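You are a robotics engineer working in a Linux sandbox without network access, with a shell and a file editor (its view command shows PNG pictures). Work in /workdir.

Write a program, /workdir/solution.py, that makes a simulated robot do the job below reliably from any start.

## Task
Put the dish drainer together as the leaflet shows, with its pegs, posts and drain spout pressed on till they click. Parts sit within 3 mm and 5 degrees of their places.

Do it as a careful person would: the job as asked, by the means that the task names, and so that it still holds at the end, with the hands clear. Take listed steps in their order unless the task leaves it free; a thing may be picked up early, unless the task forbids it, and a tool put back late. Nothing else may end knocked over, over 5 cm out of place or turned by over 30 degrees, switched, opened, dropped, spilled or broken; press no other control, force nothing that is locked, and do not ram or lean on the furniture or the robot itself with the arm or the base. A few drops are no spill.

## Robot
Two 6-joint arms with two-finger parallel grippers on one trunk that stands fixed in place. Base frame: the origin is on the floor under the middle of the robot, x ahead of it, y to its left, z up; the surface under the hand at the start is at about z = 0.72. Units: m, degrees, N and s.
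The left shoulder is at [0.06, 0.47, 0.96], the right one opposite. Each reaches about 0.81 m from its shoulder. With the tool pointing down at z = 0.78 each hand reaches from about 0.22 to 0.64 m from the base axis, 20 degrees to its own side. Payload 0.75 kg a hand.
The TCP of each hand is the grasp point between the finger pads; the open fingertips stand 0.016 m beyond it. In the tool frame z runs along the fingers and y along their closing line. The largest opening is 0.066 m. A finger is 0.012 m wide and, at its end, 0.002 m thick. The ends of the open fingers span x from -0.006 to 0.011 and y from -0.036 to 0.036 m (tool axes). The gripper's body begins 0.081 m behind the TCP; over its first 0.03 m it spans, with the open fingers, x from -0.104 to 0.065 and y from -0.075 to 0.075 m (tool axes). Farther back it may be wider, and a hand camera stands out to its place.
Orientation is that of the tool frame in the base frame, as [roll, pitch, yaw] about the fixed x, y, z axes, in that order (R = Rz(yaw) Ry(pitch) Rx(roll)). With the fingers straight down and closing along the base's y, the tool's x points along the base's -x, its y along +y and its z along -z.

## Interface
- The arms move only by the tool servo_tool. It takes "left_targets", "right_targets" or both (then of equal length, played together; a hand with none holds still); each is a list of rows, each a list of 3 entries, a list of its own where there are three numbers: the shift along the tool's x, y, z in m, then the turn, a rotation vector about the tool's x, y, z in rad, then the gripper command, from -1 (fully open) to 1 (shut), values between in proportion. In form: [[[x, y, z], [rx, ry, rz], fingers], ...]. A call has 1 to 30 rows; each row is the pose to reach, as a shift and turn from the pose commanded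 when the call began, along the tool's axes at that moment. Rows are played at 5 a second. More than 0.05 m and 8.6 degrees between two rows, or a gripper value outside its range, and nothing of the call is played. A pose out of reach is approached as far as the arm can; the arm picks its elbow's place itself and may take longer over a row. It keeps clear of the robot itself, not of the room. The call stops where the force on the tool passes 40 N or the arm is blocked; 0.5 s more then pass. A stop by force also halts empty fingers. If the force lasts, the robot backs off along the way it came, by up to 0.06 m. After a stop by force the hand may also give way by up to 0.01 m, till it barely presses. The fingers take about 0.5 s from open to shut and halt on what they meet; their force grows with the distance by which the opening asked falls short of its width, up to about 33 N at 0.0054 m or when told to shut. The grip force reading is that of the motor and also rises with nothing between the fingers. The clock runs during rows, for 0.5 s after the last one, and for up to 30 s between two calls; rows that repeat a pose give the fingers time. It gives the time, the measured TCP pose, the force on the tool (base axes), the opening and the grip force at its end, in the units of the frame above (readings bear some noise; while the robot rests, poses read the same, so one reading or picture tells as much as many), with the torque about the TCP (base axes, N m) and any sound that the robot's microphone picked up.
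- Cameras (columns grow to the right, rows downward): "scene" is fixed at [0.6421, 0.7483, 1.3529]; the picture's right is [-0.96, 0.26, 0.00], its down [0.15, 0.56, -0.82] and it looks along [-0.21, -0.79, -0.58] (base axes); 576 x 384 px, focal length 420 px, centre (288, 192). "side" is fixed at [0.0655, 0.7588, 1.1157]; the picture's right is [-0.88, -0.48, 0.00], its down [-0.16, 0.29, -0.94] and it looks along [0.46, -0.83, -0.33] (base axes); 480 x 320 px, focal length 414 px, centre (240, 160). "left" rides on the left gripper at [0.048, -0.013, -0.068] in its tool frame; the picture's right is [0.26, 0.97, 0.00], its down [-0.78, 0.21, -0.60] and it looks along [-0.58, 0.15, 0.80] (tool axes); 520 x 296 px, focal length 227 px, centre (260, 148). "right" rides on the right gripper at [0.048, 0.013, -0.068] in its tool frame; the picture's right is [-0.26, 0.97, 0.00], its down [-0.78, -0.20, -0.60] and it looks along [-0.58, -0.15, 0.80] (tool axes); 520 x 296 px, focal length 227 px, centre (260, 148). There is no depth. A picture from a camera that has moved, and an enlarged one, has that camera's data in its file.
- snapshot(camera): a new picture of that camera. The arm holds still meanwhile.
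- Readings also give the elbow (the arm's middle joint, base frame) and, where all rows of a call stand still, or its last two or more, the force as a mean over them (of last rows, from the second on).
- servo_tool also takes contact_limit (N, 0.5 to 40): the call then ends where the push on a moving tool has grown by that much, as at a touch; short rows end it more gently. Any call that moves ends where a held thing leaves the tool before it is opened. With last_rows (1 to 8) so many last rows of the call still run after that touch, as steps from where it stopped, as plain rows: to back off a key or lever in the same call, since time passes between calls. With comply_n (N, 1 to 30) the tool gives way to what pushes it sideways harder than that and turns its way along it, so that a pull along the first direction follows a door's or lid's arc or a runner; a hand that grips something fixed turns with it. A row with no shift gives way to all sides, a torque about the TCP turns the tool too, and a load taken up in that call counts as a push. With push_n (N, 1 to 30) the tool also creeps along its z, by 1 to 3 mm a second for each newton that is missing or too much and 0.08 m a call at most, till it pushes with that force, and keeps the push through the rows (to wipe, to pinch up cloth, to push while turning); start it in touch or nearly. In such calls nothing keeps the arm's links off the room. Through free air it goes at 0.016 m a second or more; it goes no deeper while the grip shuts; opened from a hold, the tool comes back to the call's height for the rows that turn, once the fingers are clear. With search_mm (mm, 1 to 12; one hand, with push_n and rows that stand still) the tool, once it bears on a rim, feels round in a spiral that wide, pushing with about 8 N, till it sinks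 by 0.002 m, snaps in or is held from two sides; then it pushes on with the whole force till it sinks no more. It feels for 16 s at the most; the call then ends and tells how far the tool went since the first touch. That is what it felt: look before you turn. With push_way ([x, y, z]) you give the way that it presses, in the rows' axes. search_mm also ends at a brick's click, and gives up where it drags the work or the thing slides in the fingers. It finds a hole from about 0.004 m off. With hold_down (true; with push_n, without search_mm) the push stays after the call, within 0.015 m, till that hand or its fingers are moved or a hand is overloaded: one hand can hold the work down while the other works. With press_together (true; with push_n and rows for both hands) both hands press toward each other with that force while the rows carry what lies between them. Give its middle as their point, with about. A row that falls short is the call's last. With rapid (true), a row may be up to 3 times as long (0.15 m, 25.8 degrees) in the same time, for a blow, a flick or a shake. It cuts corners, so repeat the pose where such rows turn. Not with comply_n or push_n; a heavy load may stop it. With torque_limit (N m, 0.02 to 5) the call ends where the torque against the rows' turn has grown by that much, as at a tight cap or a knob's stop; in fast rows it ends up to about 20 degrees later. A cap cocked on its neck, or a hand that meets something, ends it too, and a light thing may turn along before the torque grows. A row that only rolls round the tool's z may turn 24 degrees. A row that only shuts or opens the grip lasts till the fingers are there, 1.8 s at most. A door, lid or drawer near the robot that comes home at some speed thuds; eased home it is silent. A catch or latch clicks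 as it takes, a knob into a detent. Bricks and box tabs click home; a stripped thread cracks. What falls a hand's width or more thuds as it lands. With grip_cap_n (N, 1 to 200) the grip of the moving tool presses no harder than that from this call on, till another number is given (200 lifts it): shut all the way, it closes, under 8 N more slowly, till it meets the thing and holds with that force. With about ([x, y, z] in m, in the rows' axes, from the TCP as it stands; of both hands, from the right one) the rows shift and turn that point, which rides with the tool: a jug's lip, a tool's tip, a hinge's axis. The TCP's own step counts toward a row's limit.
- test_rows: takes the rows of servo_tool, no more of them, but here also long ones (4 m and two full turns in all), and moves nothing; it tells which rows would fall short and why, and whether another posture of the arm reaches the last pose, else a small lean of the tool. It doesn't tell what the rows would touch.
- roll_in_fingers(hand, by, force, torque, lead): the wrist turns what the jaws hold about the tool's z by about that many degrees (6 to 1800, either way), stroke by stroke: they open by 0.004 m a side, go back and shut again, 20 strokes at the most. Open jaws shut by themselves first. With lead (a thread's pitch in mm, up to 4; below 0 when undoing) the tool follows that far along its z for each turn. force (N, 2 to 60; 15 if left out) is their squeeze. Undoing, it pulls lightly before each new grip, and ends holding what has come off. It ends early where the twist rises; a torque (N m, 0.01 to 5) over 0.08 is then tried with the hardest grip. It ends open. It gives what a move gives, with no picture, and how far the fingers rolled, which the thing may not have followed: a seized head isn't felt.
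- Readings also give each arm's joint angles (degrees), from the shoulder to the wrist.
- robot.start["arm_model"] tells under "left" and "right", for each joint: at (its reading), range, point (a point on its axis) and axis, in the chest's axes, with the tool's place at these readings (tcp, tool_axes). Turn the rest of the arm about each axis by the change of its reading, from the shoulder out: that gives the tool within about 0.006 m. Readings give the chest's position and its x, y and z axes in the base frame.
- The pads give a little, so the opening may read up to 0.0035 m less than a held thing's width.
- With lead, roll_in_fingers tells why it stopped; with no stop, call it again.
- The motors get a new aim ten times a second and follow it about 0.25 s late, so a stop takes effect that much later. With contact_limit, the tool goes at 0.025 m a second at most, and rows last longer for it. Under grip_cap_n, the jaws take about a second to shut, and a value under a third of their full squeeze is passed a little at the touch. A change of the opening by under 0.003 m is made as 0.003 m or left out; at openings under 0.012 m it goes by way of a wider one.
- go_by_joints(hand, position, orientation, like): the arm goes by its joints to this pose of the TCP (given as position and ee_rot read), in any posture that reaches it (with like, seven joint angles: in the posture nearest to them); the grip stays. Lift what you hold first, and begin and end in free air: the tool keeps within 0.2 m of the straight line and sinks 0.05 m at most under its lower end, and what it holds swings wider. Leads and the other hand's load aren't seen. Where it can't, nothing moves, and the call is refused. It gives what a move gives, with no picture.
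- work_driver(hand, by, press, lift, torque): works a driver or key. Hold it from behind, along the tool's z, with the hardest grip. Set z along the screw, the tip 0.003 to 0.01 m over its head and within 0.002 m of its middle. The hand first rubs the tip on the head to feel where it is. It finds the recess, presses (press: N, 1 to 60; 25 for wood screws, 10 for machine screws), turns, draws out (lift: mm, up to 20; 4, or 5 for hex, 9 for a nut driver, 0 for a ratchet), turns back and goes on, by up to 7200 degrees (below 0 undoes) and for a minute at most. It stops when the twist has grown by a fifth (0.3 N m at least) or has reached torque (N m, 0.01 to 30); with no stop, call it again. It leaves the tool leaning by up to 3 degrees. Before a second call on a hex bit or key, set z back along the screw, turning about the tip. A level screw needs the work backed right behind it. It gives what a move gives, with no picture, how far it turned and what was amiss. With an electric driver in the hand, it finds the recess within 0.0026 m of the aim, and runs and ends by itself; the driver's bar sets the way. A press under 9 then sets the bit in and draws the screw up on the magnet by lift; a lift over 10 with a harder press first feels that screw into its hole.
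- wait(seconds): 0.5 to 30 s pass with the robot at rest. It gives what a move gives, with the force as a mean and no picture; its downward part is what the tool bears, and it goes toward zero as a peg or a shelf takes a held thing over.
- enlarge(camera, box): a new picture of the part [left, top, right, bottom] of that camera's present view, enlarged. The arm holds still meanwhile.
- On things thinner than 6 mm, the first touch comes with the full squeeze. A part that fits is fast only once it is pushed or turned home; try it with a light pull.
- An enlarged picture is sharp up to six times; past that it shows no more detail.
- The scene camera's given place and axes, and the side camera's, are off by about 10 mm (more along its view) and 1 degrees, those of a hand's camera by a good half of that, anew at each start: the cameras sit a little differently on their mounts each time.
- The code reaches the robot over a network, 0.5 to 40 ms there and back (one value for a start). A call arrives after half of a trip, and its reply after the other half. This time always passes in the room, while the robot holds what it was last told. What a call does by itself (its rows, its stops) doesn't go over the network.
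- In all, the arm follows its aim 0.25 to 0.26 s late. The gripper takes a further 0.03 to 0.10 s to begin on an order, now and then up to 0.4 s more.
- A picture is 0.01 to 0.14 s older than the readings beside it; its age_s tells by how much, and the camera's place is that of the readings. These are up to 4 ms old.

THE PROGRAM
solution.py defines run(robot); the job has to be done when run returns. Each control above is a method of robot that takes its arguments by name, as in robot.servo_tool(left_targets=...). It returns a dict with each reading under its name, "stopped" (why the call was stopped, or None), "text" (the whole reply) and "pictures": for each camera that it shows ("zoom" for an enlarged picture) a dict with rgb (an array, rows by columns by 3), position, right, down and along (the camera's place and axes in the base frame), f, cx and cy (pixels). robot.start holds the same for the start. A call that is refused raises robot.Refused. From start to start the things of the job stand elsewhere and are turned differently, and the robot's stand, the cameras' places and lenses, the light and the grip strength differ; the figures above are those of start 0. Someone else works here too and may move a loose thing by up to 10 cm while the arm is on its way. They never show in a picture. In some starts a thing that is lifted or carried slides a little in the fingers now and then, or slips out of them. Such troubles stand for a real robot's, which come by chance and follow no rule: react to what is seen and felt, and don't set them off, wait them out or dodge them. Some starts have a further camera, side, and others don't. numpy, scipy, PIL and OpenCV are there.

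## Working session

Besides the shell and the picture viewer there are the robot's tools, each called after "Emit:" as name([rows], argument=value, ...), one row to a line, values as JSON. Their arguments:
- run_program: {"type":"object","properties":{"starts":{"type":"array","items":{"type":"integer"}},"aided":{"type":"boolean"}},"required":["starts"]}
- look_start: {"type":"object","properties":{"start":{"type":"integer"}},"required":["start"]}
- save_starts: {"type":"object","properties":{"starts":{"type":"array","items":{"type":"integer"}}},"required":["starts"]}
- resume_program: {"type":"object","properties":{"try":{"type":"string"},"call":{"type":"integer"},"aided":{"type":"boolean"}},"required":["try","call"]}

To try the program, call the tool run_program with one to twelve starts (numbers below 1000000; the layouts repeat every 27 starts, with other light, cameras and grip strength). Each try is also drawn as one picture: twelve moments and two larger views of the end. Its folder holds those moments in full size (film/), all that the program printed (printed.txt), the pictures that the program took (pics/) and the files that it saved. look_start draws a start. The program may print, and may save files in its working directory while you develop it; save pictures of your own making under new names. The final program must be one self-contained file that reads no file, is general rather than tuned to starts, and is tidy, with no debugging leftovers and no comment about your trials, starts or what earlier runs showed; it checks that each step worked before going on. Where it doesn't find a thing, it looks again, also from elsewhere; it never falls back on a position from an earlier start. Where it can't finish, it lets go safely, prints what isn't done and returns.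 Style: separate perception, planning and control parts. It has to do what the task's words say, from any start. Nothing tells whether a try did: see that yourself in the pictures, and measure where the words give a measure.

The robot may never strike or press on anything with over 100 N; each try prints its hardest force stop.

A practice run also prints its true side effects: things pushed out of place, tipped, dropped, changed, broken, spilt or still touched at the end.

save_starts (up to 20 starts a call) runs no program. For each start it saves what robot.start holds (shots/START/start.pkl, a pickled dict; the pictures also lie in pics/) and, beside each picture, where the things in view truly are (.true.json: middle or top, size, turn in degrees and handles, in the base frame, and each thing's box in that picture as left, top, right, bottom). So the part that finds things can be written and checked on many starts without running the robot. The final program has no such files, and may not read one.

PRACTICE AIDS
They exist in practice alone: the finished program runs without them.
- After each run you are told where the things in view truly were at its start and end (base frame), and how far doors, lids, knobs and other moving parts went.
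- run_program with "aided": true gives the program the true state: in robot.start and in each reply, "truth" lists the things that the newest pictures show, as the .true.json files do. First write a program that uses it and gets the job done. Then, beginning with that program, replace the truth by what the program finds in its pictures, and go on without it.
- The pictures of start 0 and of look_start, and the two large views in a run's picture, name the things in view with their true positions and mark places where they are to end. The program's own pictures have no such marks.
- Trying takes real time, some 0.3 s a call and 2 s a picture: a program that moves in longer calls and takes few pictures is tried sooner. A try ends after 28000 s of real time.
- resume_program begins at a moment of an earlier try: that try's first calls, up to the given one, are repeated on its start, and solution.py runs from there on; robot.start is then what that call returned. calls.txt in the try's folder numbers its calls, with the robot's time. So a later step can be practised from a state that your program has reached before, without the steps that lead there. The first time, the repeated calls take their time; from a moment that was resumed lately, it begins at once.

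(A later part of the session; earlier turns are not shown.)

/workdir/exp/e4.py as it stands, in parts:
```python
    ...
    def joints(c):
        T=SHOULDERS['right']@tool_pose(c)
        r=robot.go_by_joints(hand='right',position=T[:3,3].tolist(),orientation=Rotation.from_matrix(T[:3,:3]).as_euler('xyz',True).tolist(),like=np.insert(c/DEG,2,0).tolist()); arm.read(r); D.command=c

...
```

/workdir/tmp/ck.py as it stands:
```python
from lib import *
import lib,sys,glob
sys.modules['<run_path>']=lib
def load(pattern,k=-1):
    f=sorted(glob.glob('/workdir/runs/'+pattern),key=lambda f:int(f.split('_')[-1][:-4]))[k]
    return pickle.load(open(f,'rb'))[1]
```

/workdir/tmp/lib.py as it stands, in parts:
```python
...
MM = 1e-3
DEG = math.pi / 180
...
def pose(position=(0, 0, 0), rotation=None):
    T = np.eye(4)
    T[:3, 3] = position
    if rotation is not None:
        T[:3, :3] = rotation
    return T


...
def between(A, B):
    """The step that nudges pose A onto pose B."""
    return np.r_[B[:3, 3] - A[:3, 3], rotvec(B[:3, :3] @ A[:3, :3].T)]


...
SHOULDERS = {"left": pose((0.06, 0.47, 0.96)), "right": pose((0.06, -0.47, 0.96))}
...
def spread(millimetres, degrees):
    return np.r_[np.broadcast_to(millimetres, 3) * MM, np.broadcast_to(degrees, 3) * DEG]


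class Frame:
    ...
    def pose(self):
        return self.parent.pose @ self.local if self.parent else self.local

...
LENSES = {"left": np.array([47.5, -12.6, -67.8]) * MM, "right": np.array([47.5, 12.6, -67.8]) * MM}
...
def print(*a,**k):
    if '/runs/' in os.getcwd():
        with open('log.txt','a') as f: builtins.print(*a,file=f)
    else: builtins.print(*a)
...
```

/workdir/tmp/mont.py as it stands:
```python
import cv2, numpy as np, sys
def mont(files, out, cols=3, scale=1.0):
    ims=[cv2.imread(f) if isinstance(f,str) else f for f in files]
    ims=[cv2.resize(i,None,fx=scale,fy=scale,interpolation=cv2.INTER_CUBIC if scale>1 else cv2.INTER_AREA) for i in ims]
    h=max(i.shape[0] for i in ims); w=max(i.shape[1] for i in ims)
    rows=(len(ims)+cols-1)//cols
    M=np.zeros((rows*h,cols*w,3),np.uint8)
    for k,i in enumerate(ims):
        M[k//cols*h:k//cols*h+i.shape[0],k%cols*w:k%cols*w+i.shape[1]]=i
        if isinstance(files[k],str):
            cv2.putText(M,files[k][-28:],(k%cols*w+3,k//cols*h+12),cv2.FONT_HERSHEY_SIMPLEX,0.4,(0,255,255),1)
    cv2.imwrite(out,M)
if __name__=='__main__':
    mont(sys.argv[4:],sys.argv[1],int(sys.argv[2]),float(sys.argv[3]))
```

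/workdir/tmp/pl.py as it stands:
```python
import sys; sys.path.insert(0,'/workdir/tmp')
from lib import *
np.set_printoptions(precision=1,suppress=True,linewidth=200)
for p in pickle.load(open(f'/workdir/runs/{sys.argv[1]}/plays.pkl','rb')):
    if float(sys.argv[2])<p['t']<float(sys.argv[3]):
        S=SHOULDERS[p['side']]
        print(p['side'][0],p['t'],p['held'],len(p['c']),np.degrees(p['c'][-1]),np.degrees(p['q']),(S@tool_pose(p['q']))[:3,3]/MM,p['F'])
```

Emit:
run_program(starts=[1001,1032,1061,1089,1117,1147,1177,1206,1236,1267,1295,1310])

```text
start 1001: the program ran to its end; ended at 305 s after 360 calls; force stops 0; side effects: none; picture: runs/047_start1001/film.png
truly, at the start (base frame, m): plate hoop middle [0.54, 0.28, 0.775], turned -90.0 degrees; plate hoop middle [0.54, 0.248, 0.775], turned -90.0 degrees; plate hoop middle [0.54, 0.216, 0.775], turned -90.0 degrees; plate hoop middle [0.54, 0.184, 0.775], turned -90.0 degrees; cutlery cup middle [0.441, 0.163, 0.757], turned 2.0 degrees; orange divider middle [0.4, 0.28, 0.774], turned -90.0 degrees; side rail middle [0.324, -0.107, 0.726], turned -93.0 degrees; side rail middle [0.655, 0.108, 0.726], turned -91.0 degrees; yellow tumbler peg middle [0.534, -0.318, 0.778], turned -90.0 degrees; yellow tumbler peg middle [0.534, -0.37, 0.778], turned -90.0 degrees; yellow tumbler peg middle [0.534, -0.422, 0.778], turned -90.0 degrees; white corner post middle [0.586, -0.292, 0.772], turned -90.0 degrees; white corner post middle [0.586, -0.344, 0.772], turned -90.0 degrees; white corner post middle [0.586, -0.396, 0.772], turned -90.0 degrees; white corner post middle [0.586, -0.448, 0.772], turned -90.0 degrees; grey drain spout middle [0.411, -0.327, 0.73], turned -149.0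 degrees
truly, at the end (base frame, m): plate hoop middle [0.54, 0.28, 0.775], turned -90.0 degrees; plate hoop middle [0.54, 0.248, 0.775], turned -90.0 degrees; plate hoop middle [0.54, 0.216, 0.775], turned -90.0 degrees; plate hoop middle [0.54, 0.184, 0.775], turned -90.0 degrees; cutlery cup middle [0.441, 0.163, 0.757], turned 2.0 degrees; orange divider middle [0.4, 0.28, 0.774], turned -90.0 degrees; side rail middle [0.324, -0.107, 0.726], turned -93.0 degrees; side rail middle [0.655, 0.108, 0.726], turned -91.0 degrees; yellow tumbler peg middle [0.534, -0.318, 0.778], turned -90.0 degrees; yellow tumbler peg middle [0.534, -0.37, 0.778], turned -90.0 degrees; yellow tumbler peg middle [0.534, -0.422, 0.778], turned -90.0 degrees; white corner post middle [0.586, -0.292, 0.772], turned -90.0 degrees; white corner post middle [0.586, -0.344, 0.772], turned -90.0 degrees; white corner post middle [0.586, -0.396, 0.772], turned -90.0 degrees; white corner post middle [0.586, -0.448, 0.772], turned -90.0 degrees; grey drain spout middle [0.411, -0.327, 0.73], turned -149.0 degrees

start 1032: the program ran to its end; ended at 1460 s after 1865 calls; force stops 0; side effects: none; picture: runs/047_start1032/film.png
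truly, at the start (base frame, m): plate hoop middle [0.44, 0.38, 0.775], turned -90.0 degrees; plate hoop middle [0.44, 0.348, 0.775], turned -90.0 degrees; plate hoop middle [0.44, 0.316, 0.775], turned -90.0 degrees; plate hoop middle [0.44, 0.284, 0.775], turned -90.0 degrees; cutlery cup middle [0.309, 0.275, 0.757], turned 65.0 degrees; orange divider middle [0.3, 0.38, 0.774], turned -90.0 degrees; side rail middle [0.236, -0.006, 0.726], turned -96.0 degrees; side rail middle [0.537, 0.074, 0.726], turned -91.0 degrees; yellow tumbler peg middle [0.434, -0.218, 0.778], turned -90.0 degrees; yellow tumbler peg middle [0.434, -0.27, 0.778], turned -90.0 degrees; yellow tumbler peg middle [0.434, -0.322, 0.778], turned -90.0 degrees; white corner post middle [0.486, -0.192, 0.772], turned -90.0 degrees; white corner post middle [0.486, -0.244, 0.772], turned -90.0 degrees; white corner post middle [0.486, -0.296, 0.772], turned -90.0 degrees; white corner post middle [0.486, -0.348, 0.772], turned -90.0 degrees; grey drain spout middle [0.396, -0.378, 0.73], turned -107.0 degrees
truly, at the end (base frame, m): plate hoop middle [0.39, 0.161, 0.783], turned 90.0 degrees; plate hoop middle [0.39, 0.129, 0.783], turned -90.0 degrees; plate hoop middle [0.39, 0.097, 0.783], turned -90.0 degrees; plate hoop middle [0.39, 0.065, 0.783], turned -90.0 degrees; cutlery cup middle [0.424, -0.058, 0.773], turned -90.0 degrees; orange divider middle [0.423, -0.058, 0.786], turned 90.0 degrees; side rail middle [0.301, 0.051, 0.831], turned -90.0 degrees; side rail middle [0.481, 0.05, 0.831], turned -90.0 degrees; yellow tumbler peg middle [0.43, 0.017, 0.791], turned 150.0 degrees; yellow tumbler peg middle [0.35, 0.017, 0.791], turned 105.0 degrees; yellow tumbler peg middle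 [0.35, -0.057, 0.792], turned -75.0 degrees; white corner post middle [0.481, 0.196, 0.798], turned -154.0 degrees; white corner post middle [0.301, 0.196, 0.798], turned -92.0 degrees; white corner post middle [0.48, -0.094, 0.798], turned -165.0 degrees; white corner post middle [0.3, -0.094, 0.798], turned -120.0 degrees; grey drain spout middle [0.345, -0.138, 0.743], turned 0.0 degrees

start 1061: the program ran to its end; ended at 1633 s after 2187 calls; force stops 0; side effects: none; picture: runs/047_start1061/film.png
truly, at the start (base frame, m): plate hoop middle [0.44, 0.28, 0.775], turned -90.0 degrees; plate hoop middle [0.44, 0.248, 0.775], turned -90.0 degrees; plate hoop middle [0.44, 0.216, 0.775], turned -90.0 degrees; plate hoop middle [0.44, 0.184, 0.775], turned -90.0 degrees; cutlery cup middle [0.324, 0.184, 0.757], turned -45.0 degrees; orange divider middle [0.3, 0.28, 0.774], turned -90.0 degrees; side rail middle [0.229, -0.109, 0.726], turned -91.0 degrees; side rail middle [0.531, -0.088, 0.726], turned -92.0 degrees; yellow tumbler peg middle [0.434, -0.318, 0.778], turned -90.0 degrees; yellow tumbler peg middle [0.434, -0.37, 0.778], turned -90.0 degrees; yellow tumbler peg middle [0.434, -0.422, 0.778], turned -90.0 degrees; white corner post middle [0.486, -0.292, 0.772], turned -90.0 degrees; white corner post middle [0.486, -0.344, 0.772], turned -90.0 degrees; white corner post middle [0.486, -0.396, 0.772], turned -90.0 degrees; white corner post middle [0.486, -0.448, 0.772], turned -90.0 degrees; grey drain spout middle [0.347, -0.384, 0.73], turned -107.0 degrees
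truly, at the end (base frame, m): plate hoop middle [0.39, 0.06, 0.783], turned -90.0 degrees; plate hoop middle [0.39, 0.029, 0.783], turned 90.0 degrees; plate hoop middle [0.39, -0.004, 0.783], turned 90.0 degrees; plate hoop middle [0.39, -0.035, 0.783], turned 90.0 degrees; cutlery cup middle [0.424, -0.16, 0.773], turned 90.0 degrees; orange divider middle [0.424, -0.159, 0.786], turned -90.0 degrees; side rail middle [0.299, -0.049, 0.831], turned -90.0 degrees; side rail middle [0.479, -0.05, 0.831], turned -90.0 degrees; yellow tumbler peg middle [0.43, -0.083, 0.791], turned -90.0 degrees; yellow tumbler peg middle [0.35, -0.083, 0.791], turned 15.0 degrees; yellow tumbler peg middle [0.349, -0.157, 0.791], turned -105.0 degrees; white corner post middle [0.48, 0.096, 0.798], turned -121.0 degrees; white corner post middle [0.3, 0.096, 0.798], turned -121.0 degrees; white corner post middle [0.479, -0.194, 0.798], turned -16.0 degrees; white corner post middle [0.299, -0.194, 0.798], turned 15.0 degrees; grey drain spout middle [0.344, -0.238, 0.743], turned 180.0 degrees

start 1089: the program ran to its end; ended at 1536 s after 1790 calls; force stops 0; side effects: none; picture: runs/047_start1089/film.png
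truly, at the start (base frame, m): plate hoop middle [0.49, 0.33, 0.775], turned -90.0 degrees; plate hoop middle [0.49, 0.298, 0.775], turned -90.0 degrees; plate hoop middle [0.49, 0.266, 0.775], turned -90.0 degrees; plate hoop middle [0.49, 0.234, 0.775], turned -90.0 degrees; cutlery cup middle [0.295, 0.292, 0.757], turned 1.0 degrees; orange divider middle [0.35, 0.33, 0.774], turned -90.0 degrees; side rail middle [0.283, 0.01, 0.726], turned -87.0 degrees; side rail middle [0.582, 0.061, 0.726], turned -92.0 degrees; yellow tumbler peg middle [0.484, -0.268, 0.778], turned -90.0 degrees; yellow tumbler peg middle [0.484, -0.32, 0.778], turned -90.0 degrees; yellow tumbler peg middle [0.484, -0.372, 0.778], turned -90.0 degrees; white corner post middle [0.536, -0.242, 0.772], turned -90.0 degrees; white corner post middle [0.536, -0.294, 0.772], turned -90.0 degrees; white corner post middle [0.536, -0.346, 0.772], turned -90.0 degrees; white corner post middle [0.536, -0.398, 0.772], turned -90.0 degrees; grey drain spout middle [0.711, -0.333, 0.73], turned -164.0 degrees
truly, at the end (base frame, m): plate hoop middle [0.44, 0.112, 0.783], turned -89.0 degrees; plate hoop middle [0.44, 0.081, 0.783], turned 90.0 degrees; plate hoop middle [0.441, 0.049, 0.783], turned -90.0 degrees; plate hoop middle [0.441, 0.016, 0.783], turned 91.0 degrees; cutlery cup middle [0.476, -0.107, 0.773], turned 90.0 degrees; orange divider middle [0.477, -0.107, 0.786], turned -90.0 degrees; side rail middle [0.531, 0.004, 0.831], turned -89.0 degrees; side rail middle [0.352, 0.002, 0.831], turned -89.0 degrees; yellow tumbler peg middle [0.482, -0.031, 0.791], turned -102.0 degrees; yellow tumbler peg middle [0.402, -0.032, 0.791], turned -180.0 degrees; yellow tumbler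 peg middle [0.402, -0.106, 0.791], turned -120.0 degrees; white corner post middle [0.35, 0.147, 0.798], turned -91.0 degrees; white corner post middle [0.53, 0.149, 0.798], turned -104.0 degrees; white corner post middle [0.533, -0.141, 0.798], turned -121.0 degrees; white corner post middle [0.353, -0.143, 0.798], turned -74.0 degrees; grey drain spout middle [0.398, -0.187, 0.743], turned -179.0 degrees

start 1117: the program ran to its end; ended at 1487 s after 1848 calls; force stops 0; side effects: none; picture: runs/047_start1117/film.png
truly, at the start (base frame, m): plate hoop middle [0.49, 0.28, 0.775], turned -90.0 degrees; plate hoop middle [0.49, 0.248, 0.775], turned -90.0 degrees; plate hoop middle [0.49, 0.216, 0.775], turned -90.0 degrees; plate hoop middle [0.49, 0.184, 0.775], turned -90.0 degrees; cutlery cup middle [0.341, 0.409, 0.757], turned -4.0 degrees; orange divider middle [0.35, 0.28, 0.774], turned -90.0 degrees; side rail middle [0.29, -0.108, 0.726], turned -93.0 degrees; side rail middle [0.591, -0.232, 0.726], turned -91.0 degrees; yellow tumbler peg middle [0.484, -0.318, 0.778], turned -90.0 degrees; yellow tumbler peg middle [0.484, -0.37, 0.778], turned -90.0 degrees; yellow tumbler peg middle [0.484, -0.422, 0.778], turned -90.0 degrees; white corner post middle [0.536, -0.292, 0.772], turned -90.0 degrees; white corner post middle [0.536, -0.344, 0.772], turned -90.0 degrees; white corner post middle [0.536, -0.396, 0.772], turned -90.0 degrees; white corner post middle [0.536, -0.448, 0.772], turned -90.0 degrees; grey drain spout middle [0.38, -0.312, 0.73], turned -95.0 degrees
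truly, at the end (base frame, m): plate hoop middle [0.439, -0.036, 0.783], turned -90.0 degrees; plate hoop middle [0.439, 0.06, 0.783], turned 90.0 degrees; plate hoop middle [0.44, 0.028, 0.783], turned 90.0 degrees; plate hoop middle [0.439, -0.004, 0.783], turned 90.0 degrees; cutlery cup middle [0.474, -0.16, 0.773], turned 90.0 degrees; orange divider middle [0.475, -0.161, 0.786], turned -90.0 degrees; side rail middle [0.349, -0.049, 0.831], turned -90.0 degrees; side rail middle [0.53, -0.049, 0.831], turned -90.0 degrees; yellow tumbler peg middle [0.48, -0.084, 0.791], turned 99.0 degrees; yellow tumbler peg middle [0.4, -0.084, 0.791], turned -104.0 degrees; yellow tumbler peg middle [0.4, -0.158, 0.791], turned -45.0 degrees; white corner post middle [0.529, 0.096, 0.798], turned -107.0 degrees; white corner post middle [0.349, 0.095, 0.798], turned -150.0 degrees; white corner post middle [0.53, -0.194, 0.798], turned 61.0 degrees; white corner post middle [0.35, -0.195, 0.798], turned -45.0 degrees; grey drain spout middle [0.395, -0.239, 0.743], turned -179.0 degrees

start 1147: the program ran to its end; ended at 1598 s after 1896 calls; force stops 0; side effects: none; picture: runs/047_start1147/film.png
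truly, at the start (base frame, m): plate hoop middle [0.49, 0.33, 0.775], turned -90.0 degrees; plate hoop middle [0.49, 0.298, 0.775], turned -90.0 degrees; plate hoop middle [0.49, 0.266, 0.775], turned -90.0 degrees; plate hoop middle [0.49, 0.234, 0.775], turned -90.0 degrees; cutlery cup middle [0.357, 0.421, 0.757], turned 164.0 degrees; orange divider middle [0.35, 0.33, 0.774], turned -90.0 degrees; side rail middle [0.295, 0.039, 0.726], turned -85.0 degrees; side rail middle [0.586, -0.071, 0.726], turned -90.0 degrees; yellow tumbler peg middle [0.484, -0.268, 0.778], turned -90.0 degrees; yellow tumbler peg middle [0.484, -0.32, 0.778], turned -90.0 degrees; yellow tumbler peg middle [0.484, -0.372, 0.778], turned -90.0 degrees; white corner post middle [0.536, -0.242, 0.772], turned -90.0 degrees; white corner post middle [0.536, -0.294, 0.772], turned -90.0 degrees; white corner post middle [0.536, -0.346, 0.772], turned -90.0 degrees; white corner post middle [0.536, -0.398, 0.772], turned -90.0 degrees; grey drain spout middle [0.659, -0.213, 0.73], turned 55.0 degrees
truly, at the end (base frame, m): plate hoop middle [0.441, 0.113, 0.783], turned -90.0 degrees; plate hoop middle [0.441, 0.082, 0.783], turned -90.0 degrees; plate hoop middle [0.44, 0.05, 0.783], turned 90.0 degrees; plate hoop middle [0.44, 0.018, 0.783], turned 90.0 degrees; cutlery cup middle [0.474, -0.106, 0.773], turned -91.0 degrees; orange divider middle [0.474, -0.106, 0.786], turned -91.0 degrees; side rail middle [0.531, 0.004, 0.831], turned -90.0 degrees; side rail middle [0.35, 0.005, 0.831], turned -90.0 degrees; yellow tumbler peg middle [0.48, -0.03, 0.791], turned -77.0 degrees; yellow tumbler peg middle [0.4, -0.029, 0.792], turned -150.0 degrees; yellow tumbler peg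 middle [0.4, -0.103, 0.791], turned 30.0 degrees; white corner post middle [0.351, 0.15, 0.798], turned -92.0 degrees; white corner post middle [0.531, 0.149, 0.798], turned -104.0 degrees; white corner post middle [0.529, -0.141, 0.798], turned 130.0 degrees; white corner post middle [0.349, -0.14, 0.798], turned -120.0 degrees; grey drain spout middle [0.394, -0.185, 0.743], turned 180.0 degrees

start 1177: the program ran to its end; ended at 1691 s after 2010 calls; force stops 0; side effects: none; picture: runs/047_start1177/film.png
truly, at the start (base frame, m): plate hoop middle [0.54, 0.28, 0.775], turned -90.0 degrees; plate hoop middle [0.54, 0.248, 0.775], turned -90.0 degrees; plate hoop middle [0.54, 0.216, 0.775], turned -90.0 degrees; plate hoop middle [0.54, 0.184, 0.775], turned -90.0 degrees; cutlery cup middle [0.382, 0.171, 0.757], turned 27.0 degrees; orange divider middle [0.4, 0.28, 0.774], turned -90.0 degrees; side rail middle [0.323, -0.039, 0.726], turned -90.0 degrees; side rail middle [0.644, -0.253, 0.726], turned -91.0 degrees; yellow tumbler peg middle [0.534, -0.318, 0.778], turned -90.0 degrees; yellow tumbler peg middle [0.534, -0.37, 0.778], turned -90.0 degrees; yellow tumbler peg middle [0.534, -0.422, 0.778], turned -90.0 degrees; white corner post middle [0.586, -0.292, 0.772], turned -90.0 degrees; white corner post middle [0.586, -0.344, 0.772], turned -90.0 degrees; white corner post middle [0.586, -0.396, 0.772], turned -90.0 degrees; white corner post middle [0.586, -0.448, 0.772], turned -90.0 degrees; grey drain spout middle [0.452, -0.262, 0.73], turned 94.0 degrees
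truly, at the end (base frame, m): plate hoop middle [0.49, -0.034, 0.783], turned -90.0 degrees; plate hoop middle [0.49, -0.002, 0.783], turned -90.0 degrees; plate hoop middle [0.49, 0.03, 0.783], turned -90.0 degrees; plate hoop middle [0.49, 0.063, 0.783], turned -90.0 degrees; cutlery cup middle [0.525, -0.158, 0.773], turned -90.0 degrees; orange divider middle [0.524, -0.158, 0.786], turned -90.0 degrees; side rail middle [0.581, -0.047, 0.831], turned -90.0 degrees; side rail middle [0.4, -0.048, 0.831], turned -90.0 degrees; yellow tumbler peg middle [0.531, -0.082, 0.791], turned -134.0 degrees; yellow tumbler peg middle [0.451, -0.082, 0.791], turned -90.0 degrees; yellow tumbler peg middle [0.451, -0.156, 0.791], turned 75.0 degrees; white corner post middle [0.4, 0.097, 0.798], turned -30.0 degrees; white corner post middle [0.58, 0.097, 0.798], turned -90.0 degrees; white corner post middle [0.581, -0.193, 0.798], turned 180.0 degrees; white corner post middle [0.401, -0.193, 0.798], turned -150.0 degrees; grey drain spout middle [0.446, -0.237, 0.743], turned -180.0 degrees

start 1206: the program ran to its end; ended at 1486 s after 1953 calls; force stops 0; side effects: none; picture: runs/047_start1206/film.png
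truly, at the start (base frame, m): plate hoop middle [0.54, 0.38, 0.775], turned -90.0 degrees; plate hoop middle [0.54, 0.348, 0.775], turned -90.0 degrees; plate hoop middle [0.54, 0.316, 0.775], turned -90.0 degrees; plate hoop middle [0.54, 0.284, 0.775], turned -90.0 degrees; cutlery cup middle [0.333, 0.289, 0.757], turned -173.0 degrees; orange divider middle [0.4, 0.38, 0.774], turned -90.0 degrees; side rail middle [0.318, 0.077, 0.726], turned -83.0 degrees; side rail middle [0.642, 0.081, 0.726], turned -89.0 degrees; yellow tumbler peg middle [0.534, -0.218, 0.778], turned -90.0 degrees; yellow tumbler peg middle [0.534, -0.27, 0.778], turned -90.0 degrees; yellow tumbler peg middle [0.534, -0.322, 0.778], turned -90.0 degrees; white corner post middle [0.586, -0.192, 0.772], turned -90.0 degrees; white corner post middle [0.586, -0.244, 0.772], turned -90.0 degrees; white corner post middle [0.586, -0.296, 0.772], turned -90.0 degrees; white corner post middle [0.586, -0.348, 0.772], turned -90.0 degrees; grey drain spout middle [0.679, -0.299, 0.73], turned -49.0 degrees
truly, at the end (base frame, m): plate hoop middle [0.49, 0.161, 0.783], turned -90.0 degrees; plate hoop middle [0.49, 0.129, 0.783], turned -90.0 degrees; plate hoop middle [0.49, 0.097, 0.783], turned 89.0 degrees; plate hoop middle [0.489, 0.065, 0.783], turned 89.0 degrees; cutlery cup middle [0.522, -0.059, 0.773], turned -90.0 degrees; orange divider middle [0.522, -0.059, 0.786], turned -90.0 degrees; side rail middle [0.58, 0.051, 0.831], turned -90.0 degrees; side rail middle [0.399, 0.051, 0.831], turned -90.0 degrees; yellow tumbler peg middle [0.529, 0.017, 0.791], turned -122.0 degrees; yellow tumbler peg middle [0.449, 0.017, 0.791], turned -135.0 degrees; yellow tumbler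 peg middle [0.449, -0.057, 0.791], turned -150.0 degrees; white corner post middle [0.58, 0.195, 0.798], turned -75.0 degrees; white corner post middle [0.4, 0.196, 0.798], turned -31.0 degrees; white corner post middle [0.579, -0.095, 0.798], turned -143.0 degrees; white corner post middle [0.399, -0.094, 0.798], turned -73.0 degrees; grey drain spout middle [0.444, -0.138, 0.743], turned 0.0 degrees

start 1236: the program ran to its end; ended at 1537 s after 1768 calls; force stops 0; side effects: none; picture: runs/047_start1236/film.png
truly, at the start (base frame, m): plate hoop middle [0.54, 0.38, 0.775], turned -90.0 degrees; plate hoop middle [0.54, 0.348, 0.775], turned -90.0 degrees; plate hoop middle [0.54, 0.316, 0.775], turned -90.0 degrees; plate hoop middle [0.54, 0.284, 0.775], turned -90.0 degrees; cutlery cup middle [0.414, 0.259, 0.757], turned -82.0 degrees; orange divider middle [0.4, 0.38, 0.774], turned -90.0 degrees; side rail middle [0.339, -0.045, 0.726], turned 89.0 degrees; side rail middle [0.631, 0.086, 0.726], turned -89.0 degrees; yellow tumbler peg middle [0.534, -0.218, 0.778], turned -90.0 degrees; yellow tumbler peg middle [0.534, -0.27, 0.778], turned -90.0 degrees; yellow tumbler peg middle [0.534, -0.322, 0.778], turned -90.0 degrees; white corner post middle [0.586, -0.192, 0.772], turned -90.0 degrees; white corner post middle [0.586, -0.244, 0.772], turned -90.0 degrees; white corner post middle [0.586, -0.296, 0.772], turned -90.0 degrees; white corner post middle [0.586, -0.348, 0.772], turned -90.0 degrees; grey drain spout middle [0.446, -0.161, 0.73], turned 19.0 degrees
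truly, at the end (base frame, m): plate hoop middle [0.49, 0.163, 0.783], turned -90.0 degrees; plate hoop middle [0.49, 0.129, 0.783], turned -90.0 degrees; plate hoop middle [0.49, 0.099, 0.783], turned 90.0 degrees; plate hoop middle [0.491, 0.067, 0.783], turned 90.0 degrees; cutlery cup middle [0.526, -0.057, 0.773], turned -90.0 degrees; orange divider middle [0.526, -0.056, 0.786], turned -90.0 degrees; side rail middle [0.581, 0.054, 0.831], turned 90.0 degrees; side rail middle [0.401, 0.052, 0.831], turned -90.0 degrees; yellow tumbler peg middle [0.531, 0.019, 0.791], turned 30.0 degrees; yellow tumbler peg middle [0.451, 0.019, 0.791], turned -149.0 degrees; yellow tumbler peg middle [0.451, -0.055, 0.791], turned -165.0 degrees; white corner post middle [0.58, 0.198, 0.798], turned 0.0 degrees; white corner post middle [0.4, 0.198, 0.798], turned 16.0 degrees; white corner post middle [0.581, -0.092, 0.798], turned -179.0 degrees; white corner post middle [0.401, -0.092, 0.798], turned 91.0 degrees; grey drain spout middle [0.446, -0.136, 0.743], turned 0.0 degrees

start 1267: the program ran to its end; ended at 1387 s after 1742 calls; force stops 0; side effects: none; picture: runs/047_start1267/film.png
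truly, at the start (base frame, m): plate hoop middle [0.44, 0.28, 0.775], turned -90.0 degrees; plate hoop middle [0.44, 0.248, 0.775], turned -90.0 degrees; plate hoop middle [0.44, 0.216, 0.775], turned -90.0 degrees; plate hoop middle [0.44, 0.184, 0.775], turned -90.0 degrees; cutlery cup middle [0.318, 0.182, 0.757], turned 69.0 degrees; orange divider middle [0.3, 0.28, 0.774], turned -90.0 degrees; side rail middle [0.228, 0.079, 0.726], turned 88.0 degrees; side rail middle [0.535, 0.001, 0.726], turned -91.0 degrees; yellow tumbler peg middle [0.434, -0.318, 0.778], turned -90.0 degrees; yellow tumbler peg middle [0.434, -0.37, 0.778], turned -90.0 degrees; yellow tumbler peg middle [0.434, -0.422, 0.778], turned -90.0 degrees; white corner post middle [0.486, -0.292, 0.772], turned -90.0 degrees; white corner post middle [0.486, -0.344, 0.772], turned -90.0 degrees; white corner post middle [0.486, -0.396, 0.772], turned -90.0 degrees; white corner post middle [0.486, -0.448, 0.772], turned -90.0 degrees; grey drain spout middle [0.365, -0.384, 0.73], turned -138.0 degrees
truly, at the end (base frame, m): plate hoop middle [0.39, 0.063, 0.783], turned 90.0 degrees; plate hoop middle [0.39, 0.03, 0.783], turned -90.0 degrees; plate hoop middle [0.39, -0.001, 0.783], turned 90.0 degrees; plate hoop middle [0.39, -0.033, 0.783], turned 90.0 degrees; cutlery cup middle [0.424, -0.157, 0.773], turned 90.0 degrees; orange divider middle [0.425, -0.158, 0.786], turned -90.0 degrees; side rail middle [0.299, -0.048, 0.831], turned 90.0 degrees; side rail middle [0.481, -0.046, 0.831], turned -90.0 degrees; yellow tumbler peg middle [0.43, -0.081, 0.791], turned -105.0 degrees; yellow tumbler peg middle [0.35, -0.081, 0.791], turned 15.0 degrees; yellow tumbler peg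 middle [0.35, -0.155, 0.791], turned -165.0 degrees; white corner post middle [0.48, 0.098, 0.798], turned -120.0 degrees; white corner post middle [0.3, 0.098, 0.798], turned -122.0 degrees; white corner post middle [0.48, -0.192, 0.798], turned 165.0 degrees; white corner post middle [0.3, -0.192, 0.798], turned -90.0 degrees; grey drain spout middle [0.345, -0.236, 0.743], turned -180.0 degrees

start 1295: the program ran to its end; ended at 1454 s after 1858 calls; force stops 0; side effects: none; picture: runs/047_start1295/film.png
truly, at the start (base frame, m): plate hoop middle [0.54, 0.23, 0.775], turned -90.0 degrees; plate hoop middle [0.54, 0.198, 0.775], turned -90.0 degrees; plate hoop middle [0.54, 0.166, 0.775], turned -90.0 degrees; plate hoop middle [0.54, 0.134, 0.775], turned -90.0 degrees; cutlery cup middle [0.409, 0.122, 0.757], turned 94.0 degrees; orange divider middle [0.4, 0.23, 0.774], turned -90.0 degrees; side rail middle [0.342, -0.235, 0.726], turned 95.0 degrees; side rail middle [0.644, -0.14, 0.726], turned -88.0 degrees; yellow tumbler peg middle [0.534, -0.368, 0.778], turned -90.0 degrees; yellow tumbler peg middle [0.534, -0.42, 0.778], turned -90.0 degrees; yellow tumbler peg middle [0.534, -0.472, 0.778], turned -90.0 degrees; white corner post middle [0.586, -0.342, 0.772], turned -90.0 degrees; white corner post middle [0.586, -0.394, 0.772], turned -90.0 degrees; white corner post middle [0.586, -0.446, 0.772], turned -90.0 degrees; white corner post middle [0.586, -0.498, 0.772], turned -90.0 degrees; grey drain spout middle [0.522, -0.298, 0.73], turned 10.0 degrees
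truly, at the end (base frame, m): plate hoop middle [0.488, -0.061, 0.783], turned -92.0 degrees; plate hoop middle [0.489, -0.029, 0.783], turned -92.0 degrees; plate hoop middle [0.49, 0.003, 0.783], turned -92.0 degrees; plate hoop middle [0.491, 0.035, 0.783], turned -92.0 degrees; cutlery cup middle [0.519, -0.186, 0.773], turned 89.0 degrees; orange divider middle [0.519, -0.186, 0.786], turned -91.0 degrees; side rail middle [0.577, -0.078, 0.831], turned 88.0 degrees; side rail middle [0.397, -0.073, 0.831], turned -92.0 degrees; yellow tumbler peg middle [0.527, -0.11, 0.791], turned -121.0 degrees; yellow tumbler peg middle [0.447, -0.108, 0.791], turned -107.0 degrees; yellow tumbler peg middle [0.445, -0.182, 0.791], turned -2.0 degrees; white corner post middle [0.402, 0.072, 0.798], turned -138.0 degrees; white corner post middle [0.574, -0.223, 0.798], turned 74.0 degrees; white corner post middle [0.394, -0.217, 0.798], turned -107.0 degrees; white corner post middle [0.582, 0.067, 0.798], turned -62.0 degrees; grey drain spout middle [0.438, -0.263, 0.743], turned 178.0 degrees

start 1310: the program ran to its end; ended at 1528 s after 1808 calls; force stops 0; side effects: none; picture: runs/047_start1310/film.png
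truly, at the start (base frame, m): plate hoop middle [0.59, 0.28, 0.775], turned -90.0 degrees; plate hoop middle [0.59, 0.248, 0.775], turned -90.0 degrees; plate hoop middle [0.59, 0.216, 0.775], turned -90.0 degrees; plate hoop middle [0.59, 0.184, 0.775], turned -90.0 degrees; cutlery cup middle [0.466, 0.191, 0.757], turned -72.0 degrees; orange divider middle [0.45, 0.28, 0.774], turned -90.0 degrees; side rail middle [0.384, -0.047, 0.726], turned -91.0 degrees; side rail middle [0.688, -0.235, 0.726], turned -88.0 degrees; yellow tumbler peg middle [0.584, -0.318, 0.778], turned -90.0 degrees; yellow tumbler peg middle [0.584, -0.37, 0.778], turned -90.0 degrees; yellow tumbler peg middle [0.584, -0.422, 0.778], turned -90.0 degrees; white corner post middle [0.636, -0.292, 0.772], turned -90.0 degrees; white corner post middle [0.636, -0.344, 0.772], turned -90.0 degrees; white corner post middle [0.636, -0.396, 0.772], turned -90.0 degrees; white corner post middle [0.636, -0.448, 0.772], turned -90.0 degrees; grey drain spout middle [0.523, -0.269, 0.73], turned -110.0 degrees
truly, at the end (base frame, m): plate hoop middle [0.54, -0.028, 0.783], turned -91.0 degrees; plate hoop middle [0.541, 0.004, 0.783], turned -91.0 degrees; plate hoop middle [0.541, 0.037, 0.783], turned -91.0 degrees; plate hoop middle [0.541, 0.068, 0.783], turned -91.0 degrees; cutlery cup middle [0.573, -0.152, 0.773], turned -91.0 degrees; orange divider middle [0.573, -0.153, 0.786], turned -91.0 degrees; side rail middle [0.631, -0.042, 0.831], turned -91.0 degrees; side rail middle [0.45, -0.041, 0.831], turned -91.0 degrees; yellow tumbler peg middle [0.58, -0.076, 0.791], turned -123.0 degrees; yellow tumbler peg middle [0.5, -0.075, 0.791], turned 88.0 degrees; yellow tumbler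 peg middle [0.499, -0.149, 0.791], turned 75.0 degrees; white corner post middle [0.452, 0.104, 0.798], turned -92.0 degrees; white corner post middle [0.629, -0.188, 0.798], turned -166.0 degrees; white corner post middle [0.449, -0.186, 0.798], turned 45.0 degrees; white corner post middle [0.632, 0.102, 0.798], turned -30.0 degrees; grey drain spout middle [0.493, -0.23, 0.743], turned -1.0 degrees
```

```bash
cd /workdir; cut -c1-190 runs/047_start1001/log.txt | head -70
```

```text
[8s L0] FOUND tray 0.76(le.76 c0.74) [495 -49 744] yaw 1 up 1.00 8s
[8s L0] FOUND tray 0.70(ri.70 c0.80)  7s
[8s L0] FOUND tray 0.71(sc.71 c0.87)  8s
[8s L0] FOUND tray 0.60(si.60 c0.74)  7s
[25s L0] FOUND tray 0.72(ri.72 c0.81)  9s
[36s L0] FOUND tray 0.72(ri.72 c0.87)  8s
[50s L0] FOUND tray 0.69(ri.69 c0.92)  7s
[50s L0] scan [0.47 0.  ] [ 0.2 65. ] {'anyhow': False}
[60s L1] no peg board 0.00  10s
[60s L1] FOUND hoop board 0.72(sc.74 si.70 c0.96) 0.72(sc.74 si.70 c0.95) [546 231 741] yaw 180 up 1.00 18s
[60s L1] FOUND divider stand 0.77(sc.78 si.77 c0.83) [406 280 741] yaw 180 up 1.00 16s
[74s L1] WAIT
[74s L1] FOUND cup 0.67(ri.63 sc.71 si.65 c0.80) 0.45(ri.43 sc.65 si.57 c0.55) [447 163 766] yaw 92 up 1.00 19s
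[74s L1] FOUND rail 0.73(ri.58 sc.72 si.79 c0.96) 0.75(ri.66 sc.75 si.82 c1.00) 0.77(ri.71 sc.75 si.82 c1.00) [ 328 -107  735] yaw 87 up 1.00 28s
[74s L1] FOUND rail 0.73(ri.55 sc.72 si.79 c0.95) [660 108 735] yaw -91 up 1.00 16s
[84s L1] WAIT
[84s L1] no spout 0.03 0.14 0.00  16s
[84s L1] scan [0.42 0.34] [ 0.2 65. ] {'anyhow': False}
[92s L2] no leaflet 0.06  15s
[92s L2] no spout 0.00 0.00 0.00  10s
[92s L2] scan [ 0.5  -0.34] [ 0.2 65. ] {'anyhow': False}
[111s L3] no leaflet 0.15  18s
[111s L3] FOUND peg board 0.81(ri.83 sc.81 si.78 c0.97) [ 563 -370  738] yaw -0 up 1.00 23s
[122s L3] WAIT
[122s L3] FOUND spout 0.74(ri.80 sc.73 si.68 c0.99) [ 414 -328  738] yaw -147 up -0.06 14s
[122s L3] scan [0.7 0. ] [ 0.2 65. ] {'anyhow': False}
[131s L4] FOUND leaflet 0.74(ri.84 sc.63 si.78 c0.76) [819  16 860] yaw -10 up 1.00 16s
[131s L5] ===== hoop 1 l tilt 35 roll -30 q [-12, 29, 98, -50, 34, 15] at [0, 0, 88] -> l tilt 36 roll -30 q [-47, 50, 56, -10, 39, -52]
Trying again: the fingers missed the hoop
[156s L9] ===== hoop 1 l tilt 35 roll -30 q [-12, 29, 97, -50, 34, 15] at [0, 0, 88] -> l tilt 36 roll -30 q [-47, 50, 55, -10, 39, -52]
Trying again: the fingers missed the hoop
[171s L12] ===== hoop 1 l tilt 35 roll -30 q [-12, 29, 97, -49, 34, 14] at [0, 0, 88] -> l tilt 36 roll -30 q [-47, 50, 55, -10, 39, -52]
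Trying again: the fingers missed the hoop
[185s L16] ===== hoop 1 l tilt 35 roll -30 q [-12, 29, 97, -50, 34, 15] at [0, 0, 88] -> l tilt 36 roll -30 q [-47, 50, 55, -10, 39, -52]
Trying again: the fingers missed the hoop
[201s L19] ===== hoop 1 l tilt 35 roll -30 q [-12, 29, 97, -50, 35, 15] at [0, 0, 88] -> l tilt 36 roll -30 q [-47, 50, 55, -10, 39, -52]
Trying again: the fingers missed the hoop
[216s L22] ===== hoop 1 l tilt 35 roll -30 q [-12, 29, 97, -49, 34, 15] at [0, 0, 88] -> l tilt 36 roll -30 q [-47, 50, 55, -10, 39, -52]
Trying again: the fingers missed the hoop
[230s L25] ===== hoop 1 l tilt 35 roll -30 q [-12, 29, 97, -50, 34, 15] at [0, 0, 88] -> l tilt 36 roll -30 q [-47, 50, 55, -10, 39, -52]
Trying again: the fingers missed the hoop
[244s L28] ===== hoop 1 l tilt 35 roll -30 q [-12, 29, 97, -50, 34, 15] at [0, 0, 88] -> l tilt 36 roll -30 q [-47, 50, 55, -10, 39, -52]
Trying again: the fingers missed the hoop
[259s L31] ===== hoop 1 l tilt 35 roll -30 q [-12, 29, 97, -50, 34, 15] at [0, 0, 88] -> l tilt 36 roll -30 q [-47, 50, 55, -10, 39, -52]
Trying again: the fingers missed the hoop
[273s L34] ===== hoop 1 l tilt 35 roll -30 q [-12, 29, 97, -50, 34, 15] at [0, 0, 88] -> l tilt 36 roll -30 q [-47, 50, 55, -10, 39, -52]
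Trying again: the fingers missed the hoop
Not done: hoop, hoop, hoop, hoop, peg, peg, peg, cup, divider, spout, post, post, post, post, rail, rail
real 576.1206340789795
```

```bash
cd /workdir && grep -H "Trying\|Not done\|pop" runs/047_*/log.txt | grep -v 1001 | cut -c10-170; grep -c "heard: snap" runs/047_*/log.txt | cut -c15- | tr '\n' ' '
```

```text
start1032/log.txt:Trying again: the spout isn't where it was
1001/log.txt:0 1032/log.txt:8 1061/log.txt:8 1089/log.txt:8 1117/log.txt:8 1147/log.txt:8 1177/log.txt:8 1206/log.txt:8 1236/log.txt:8 1267/log.txt:8 1295/log.txt:8 1310/log.txt:8 
```

```bash
cd /workdir && python3 tmp/mont.py tmp/m.jpg 2 0.75 runs/047_start1001/look{001,006,008,036}.jpg; python3 tmp/pl.py 047_start1001 131 157 | cut -c1-170; cd tmp; cat > d1.py <<'E'
from ck import *
for k in (0,-1):
    job=load('047_start1001/ck_0hoop*',k); sc=job.scene
    print('table',sc.table.pose[2,3])
    for a in sc.arms:
        print(a.side,'base',between(SHOULDERS[a.side],a.base.pose)/spread(1,1),'offs',a.joints.offsets/DEG,'tool',between(pose(),a.tool.local)/spread(1,1),'cam',(a.camera.local[:3,3]-LENSES[a.side])/MM,'bias',a.reading_bias/MM)
for s in (1032,1061,1089,1117,1147,1177):
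    sc=load(f'047_start{s}/ck_15*',0).scene
    print(s,'table',sc.table.pose[2,3],*[(a.camera.local[:3,3]-LENSES[a.side])/MM for a in sc.arms],*[a.reading_bias/MM for a in sc.arms])
E
python3 d1.py
```

```text
l 131.1 None 20 [-36.8  30.4  51.  -15.8  61.9 -60.1] [-37.2  32.1  51.8 -15.6  61.9 -60.3] [ 525.3   57.8 1055.4] [ 3.7 -3.1 -0.4]
l 143.9 None 30 [-10.4  22.3 100.6 -47.4  36.3  13.6] [-10.5  22.7 100.6 -47.1  36.7  13.4] [546.2 290.8 893.5] [ 0.5 -0.4  3.6]
l 146.5 None 3 [-11.   24.6  99.6 -48.7  35.6  14.7] [-10.7  25.3 100.1 -48.1  35.9  14.3] [547.9 289.  874.8] [-7.   2.5  1. ]
l 147.2 None 1 [-11.1  23.8 100.  -48.8  35.7  14.8] [-10.7  25.3 100.1 -48.4  35.9  14.5] [548.4 288.7 874.9] [ 3.5  0.  -1.6]
l 147.9 None 1 [-11.2  23.7 100.  -48.7  35.8  14.8] [-10.7  25.3 100.1 -48.5  36.   14.6] [547.9 288.1 874.9] [ 6.4 -0.7 -1.8]
l 149.5 None 5 [-12.4  28.1  97.6 -50.1  33.8  15.6] [-12.1  28.3  98.8 -49.9  33.9  15.2] [553.6 277.2 858. ] [-7.9  2.3  1.2]
l 150.2 None 1 [-12.   28.3  97.4 -49.9  34.1  15.6] [-12.1  28.7  98.3 -50.   33.9  15.7] [555.3 276.6 856.5] [-7.   0.9  1.6]
l 151.3 None 3 [-12.1  27.8  97.7 -50.2  33.9  15.7] [-12.1  28.7  98.1 -49.8  34.1  15.4] [556.1 276.3 857.7] [-0.6  0.8 -0.3]
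l 152.4 None 3 [-12.1  27.8  97.5 -49.9  34.1  15.4] [-12.1  28.7  98.1 -49.6  34.1  15.4] [556.1 276.6 857.5] [-1.3 -0.9 -0.5]
r 153.5 None 3 [11.6 34.2 61.2 58.1 56.5 95.9] [11.6 35.3 61.9 58.1 56.6 95.7] [ 637.  -207.5 1031.7] [-2.4  0.2  0.2]
l 154.7 None 3 [-12.1  27.8  97.5 -49.8  34.   15.4] [-12.1  28.7  98.1 -50.2  34.1  16. ] [556.5 275.8 858.2] [ 0.9 -0.9  0.7]
l 156.4 None 6 [ -9.9  21.9 100.6 -48.1  36.9  14.6] [-10.2  23.9 100.6 -48.2  36.9  14.9] [545.6 291.5 884.1] [ 7.5 -1.9 -2.9]
table 0.728131772423545
left base [ -6.06   4.18 -12.82   0.51   0.07  -0.32] offs [-0.47  0.6   0.4   3.35 -1.69  2.12] tool [ 0.  0.  0. -0. -0. -0.] cam [  3.48 -12.69 -25.65] bias [ 0.3  -0.88 -0.03]
right base [ 6.74  0.25  8.25  0.01 -0.08 -0.22] offs [-0.32 -0.01  0.12  1.02  0.53 -0.19] tool [ 0.21 -0.14  0.37 -0.06  0.04 -0.1 ] cam [ 3.79 -2.19 -3.85] bias [-0.11 -1.29 -0.59]
table 0.7261835754307719
left base [ -7.39   3.66 -11.35   0.52   0.17  -0.3 ] offs [-0.44  0.68  0.6   3.38 -2.07  2.44] tool [ 0.01 -0.   -0.02 -0.    0.   -0.  ] cam [  2.82 -12.28 -24.61] bias [ 0.3  -0.88 -0.03]
right base [ 6.68 -0.36  6.63  0.02 -0.06 -0.25] offs [-0.35 -0.05  0.2   1.06  0.45 -0.23] tool [ 0.17 -0.13  0.15 -0.03  0.04 -0.07] cam [ 3.78 -2.17 -3.56] bias [-0.11 -1.29 -0.59]
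1032 table 0.7204637733215646 [ 7.27  4.02 -6.75] [ 2.78 -0.66  3.83] [1.1  0.22 0.37] [ 1.   -1.2  -0.46]
1061 table 0.7207898906740452 [ 1.24  4.94 -4.28] [  8.05   6.29 -10.77] [-0.88  0.76  0.19] [ 0.43  2.51 -2.34]
1089 table 0.721196515519847 [ 6.78 -3.22 -7.15] [-0.94 -2.65  2.6 ] [1.   0.5  0.15] [ 1.32 -0.62 -0.65]
1117 table 0.7197892140309898 [-2.25  1.19 -0.38] [ 5.22  4.64 -9.67] [ 0.64 -0.35  0.08] [-0.   -0.98 -0.27]
1147 table 0.7188673084371989 [-1.7  -3.28 -6.24] [-2.34 -1.12 -6.86] [ 0.44 -0.76  0.06] [ 0.04 -1.17 -0.34]
1177 table 0.7221501161869942 [4.86 0.76 2.65] [-1.49  1.91  5.6 ] [-0.22 -0.58 -0.  ] [-0.95 -0.45 -0.73]
```

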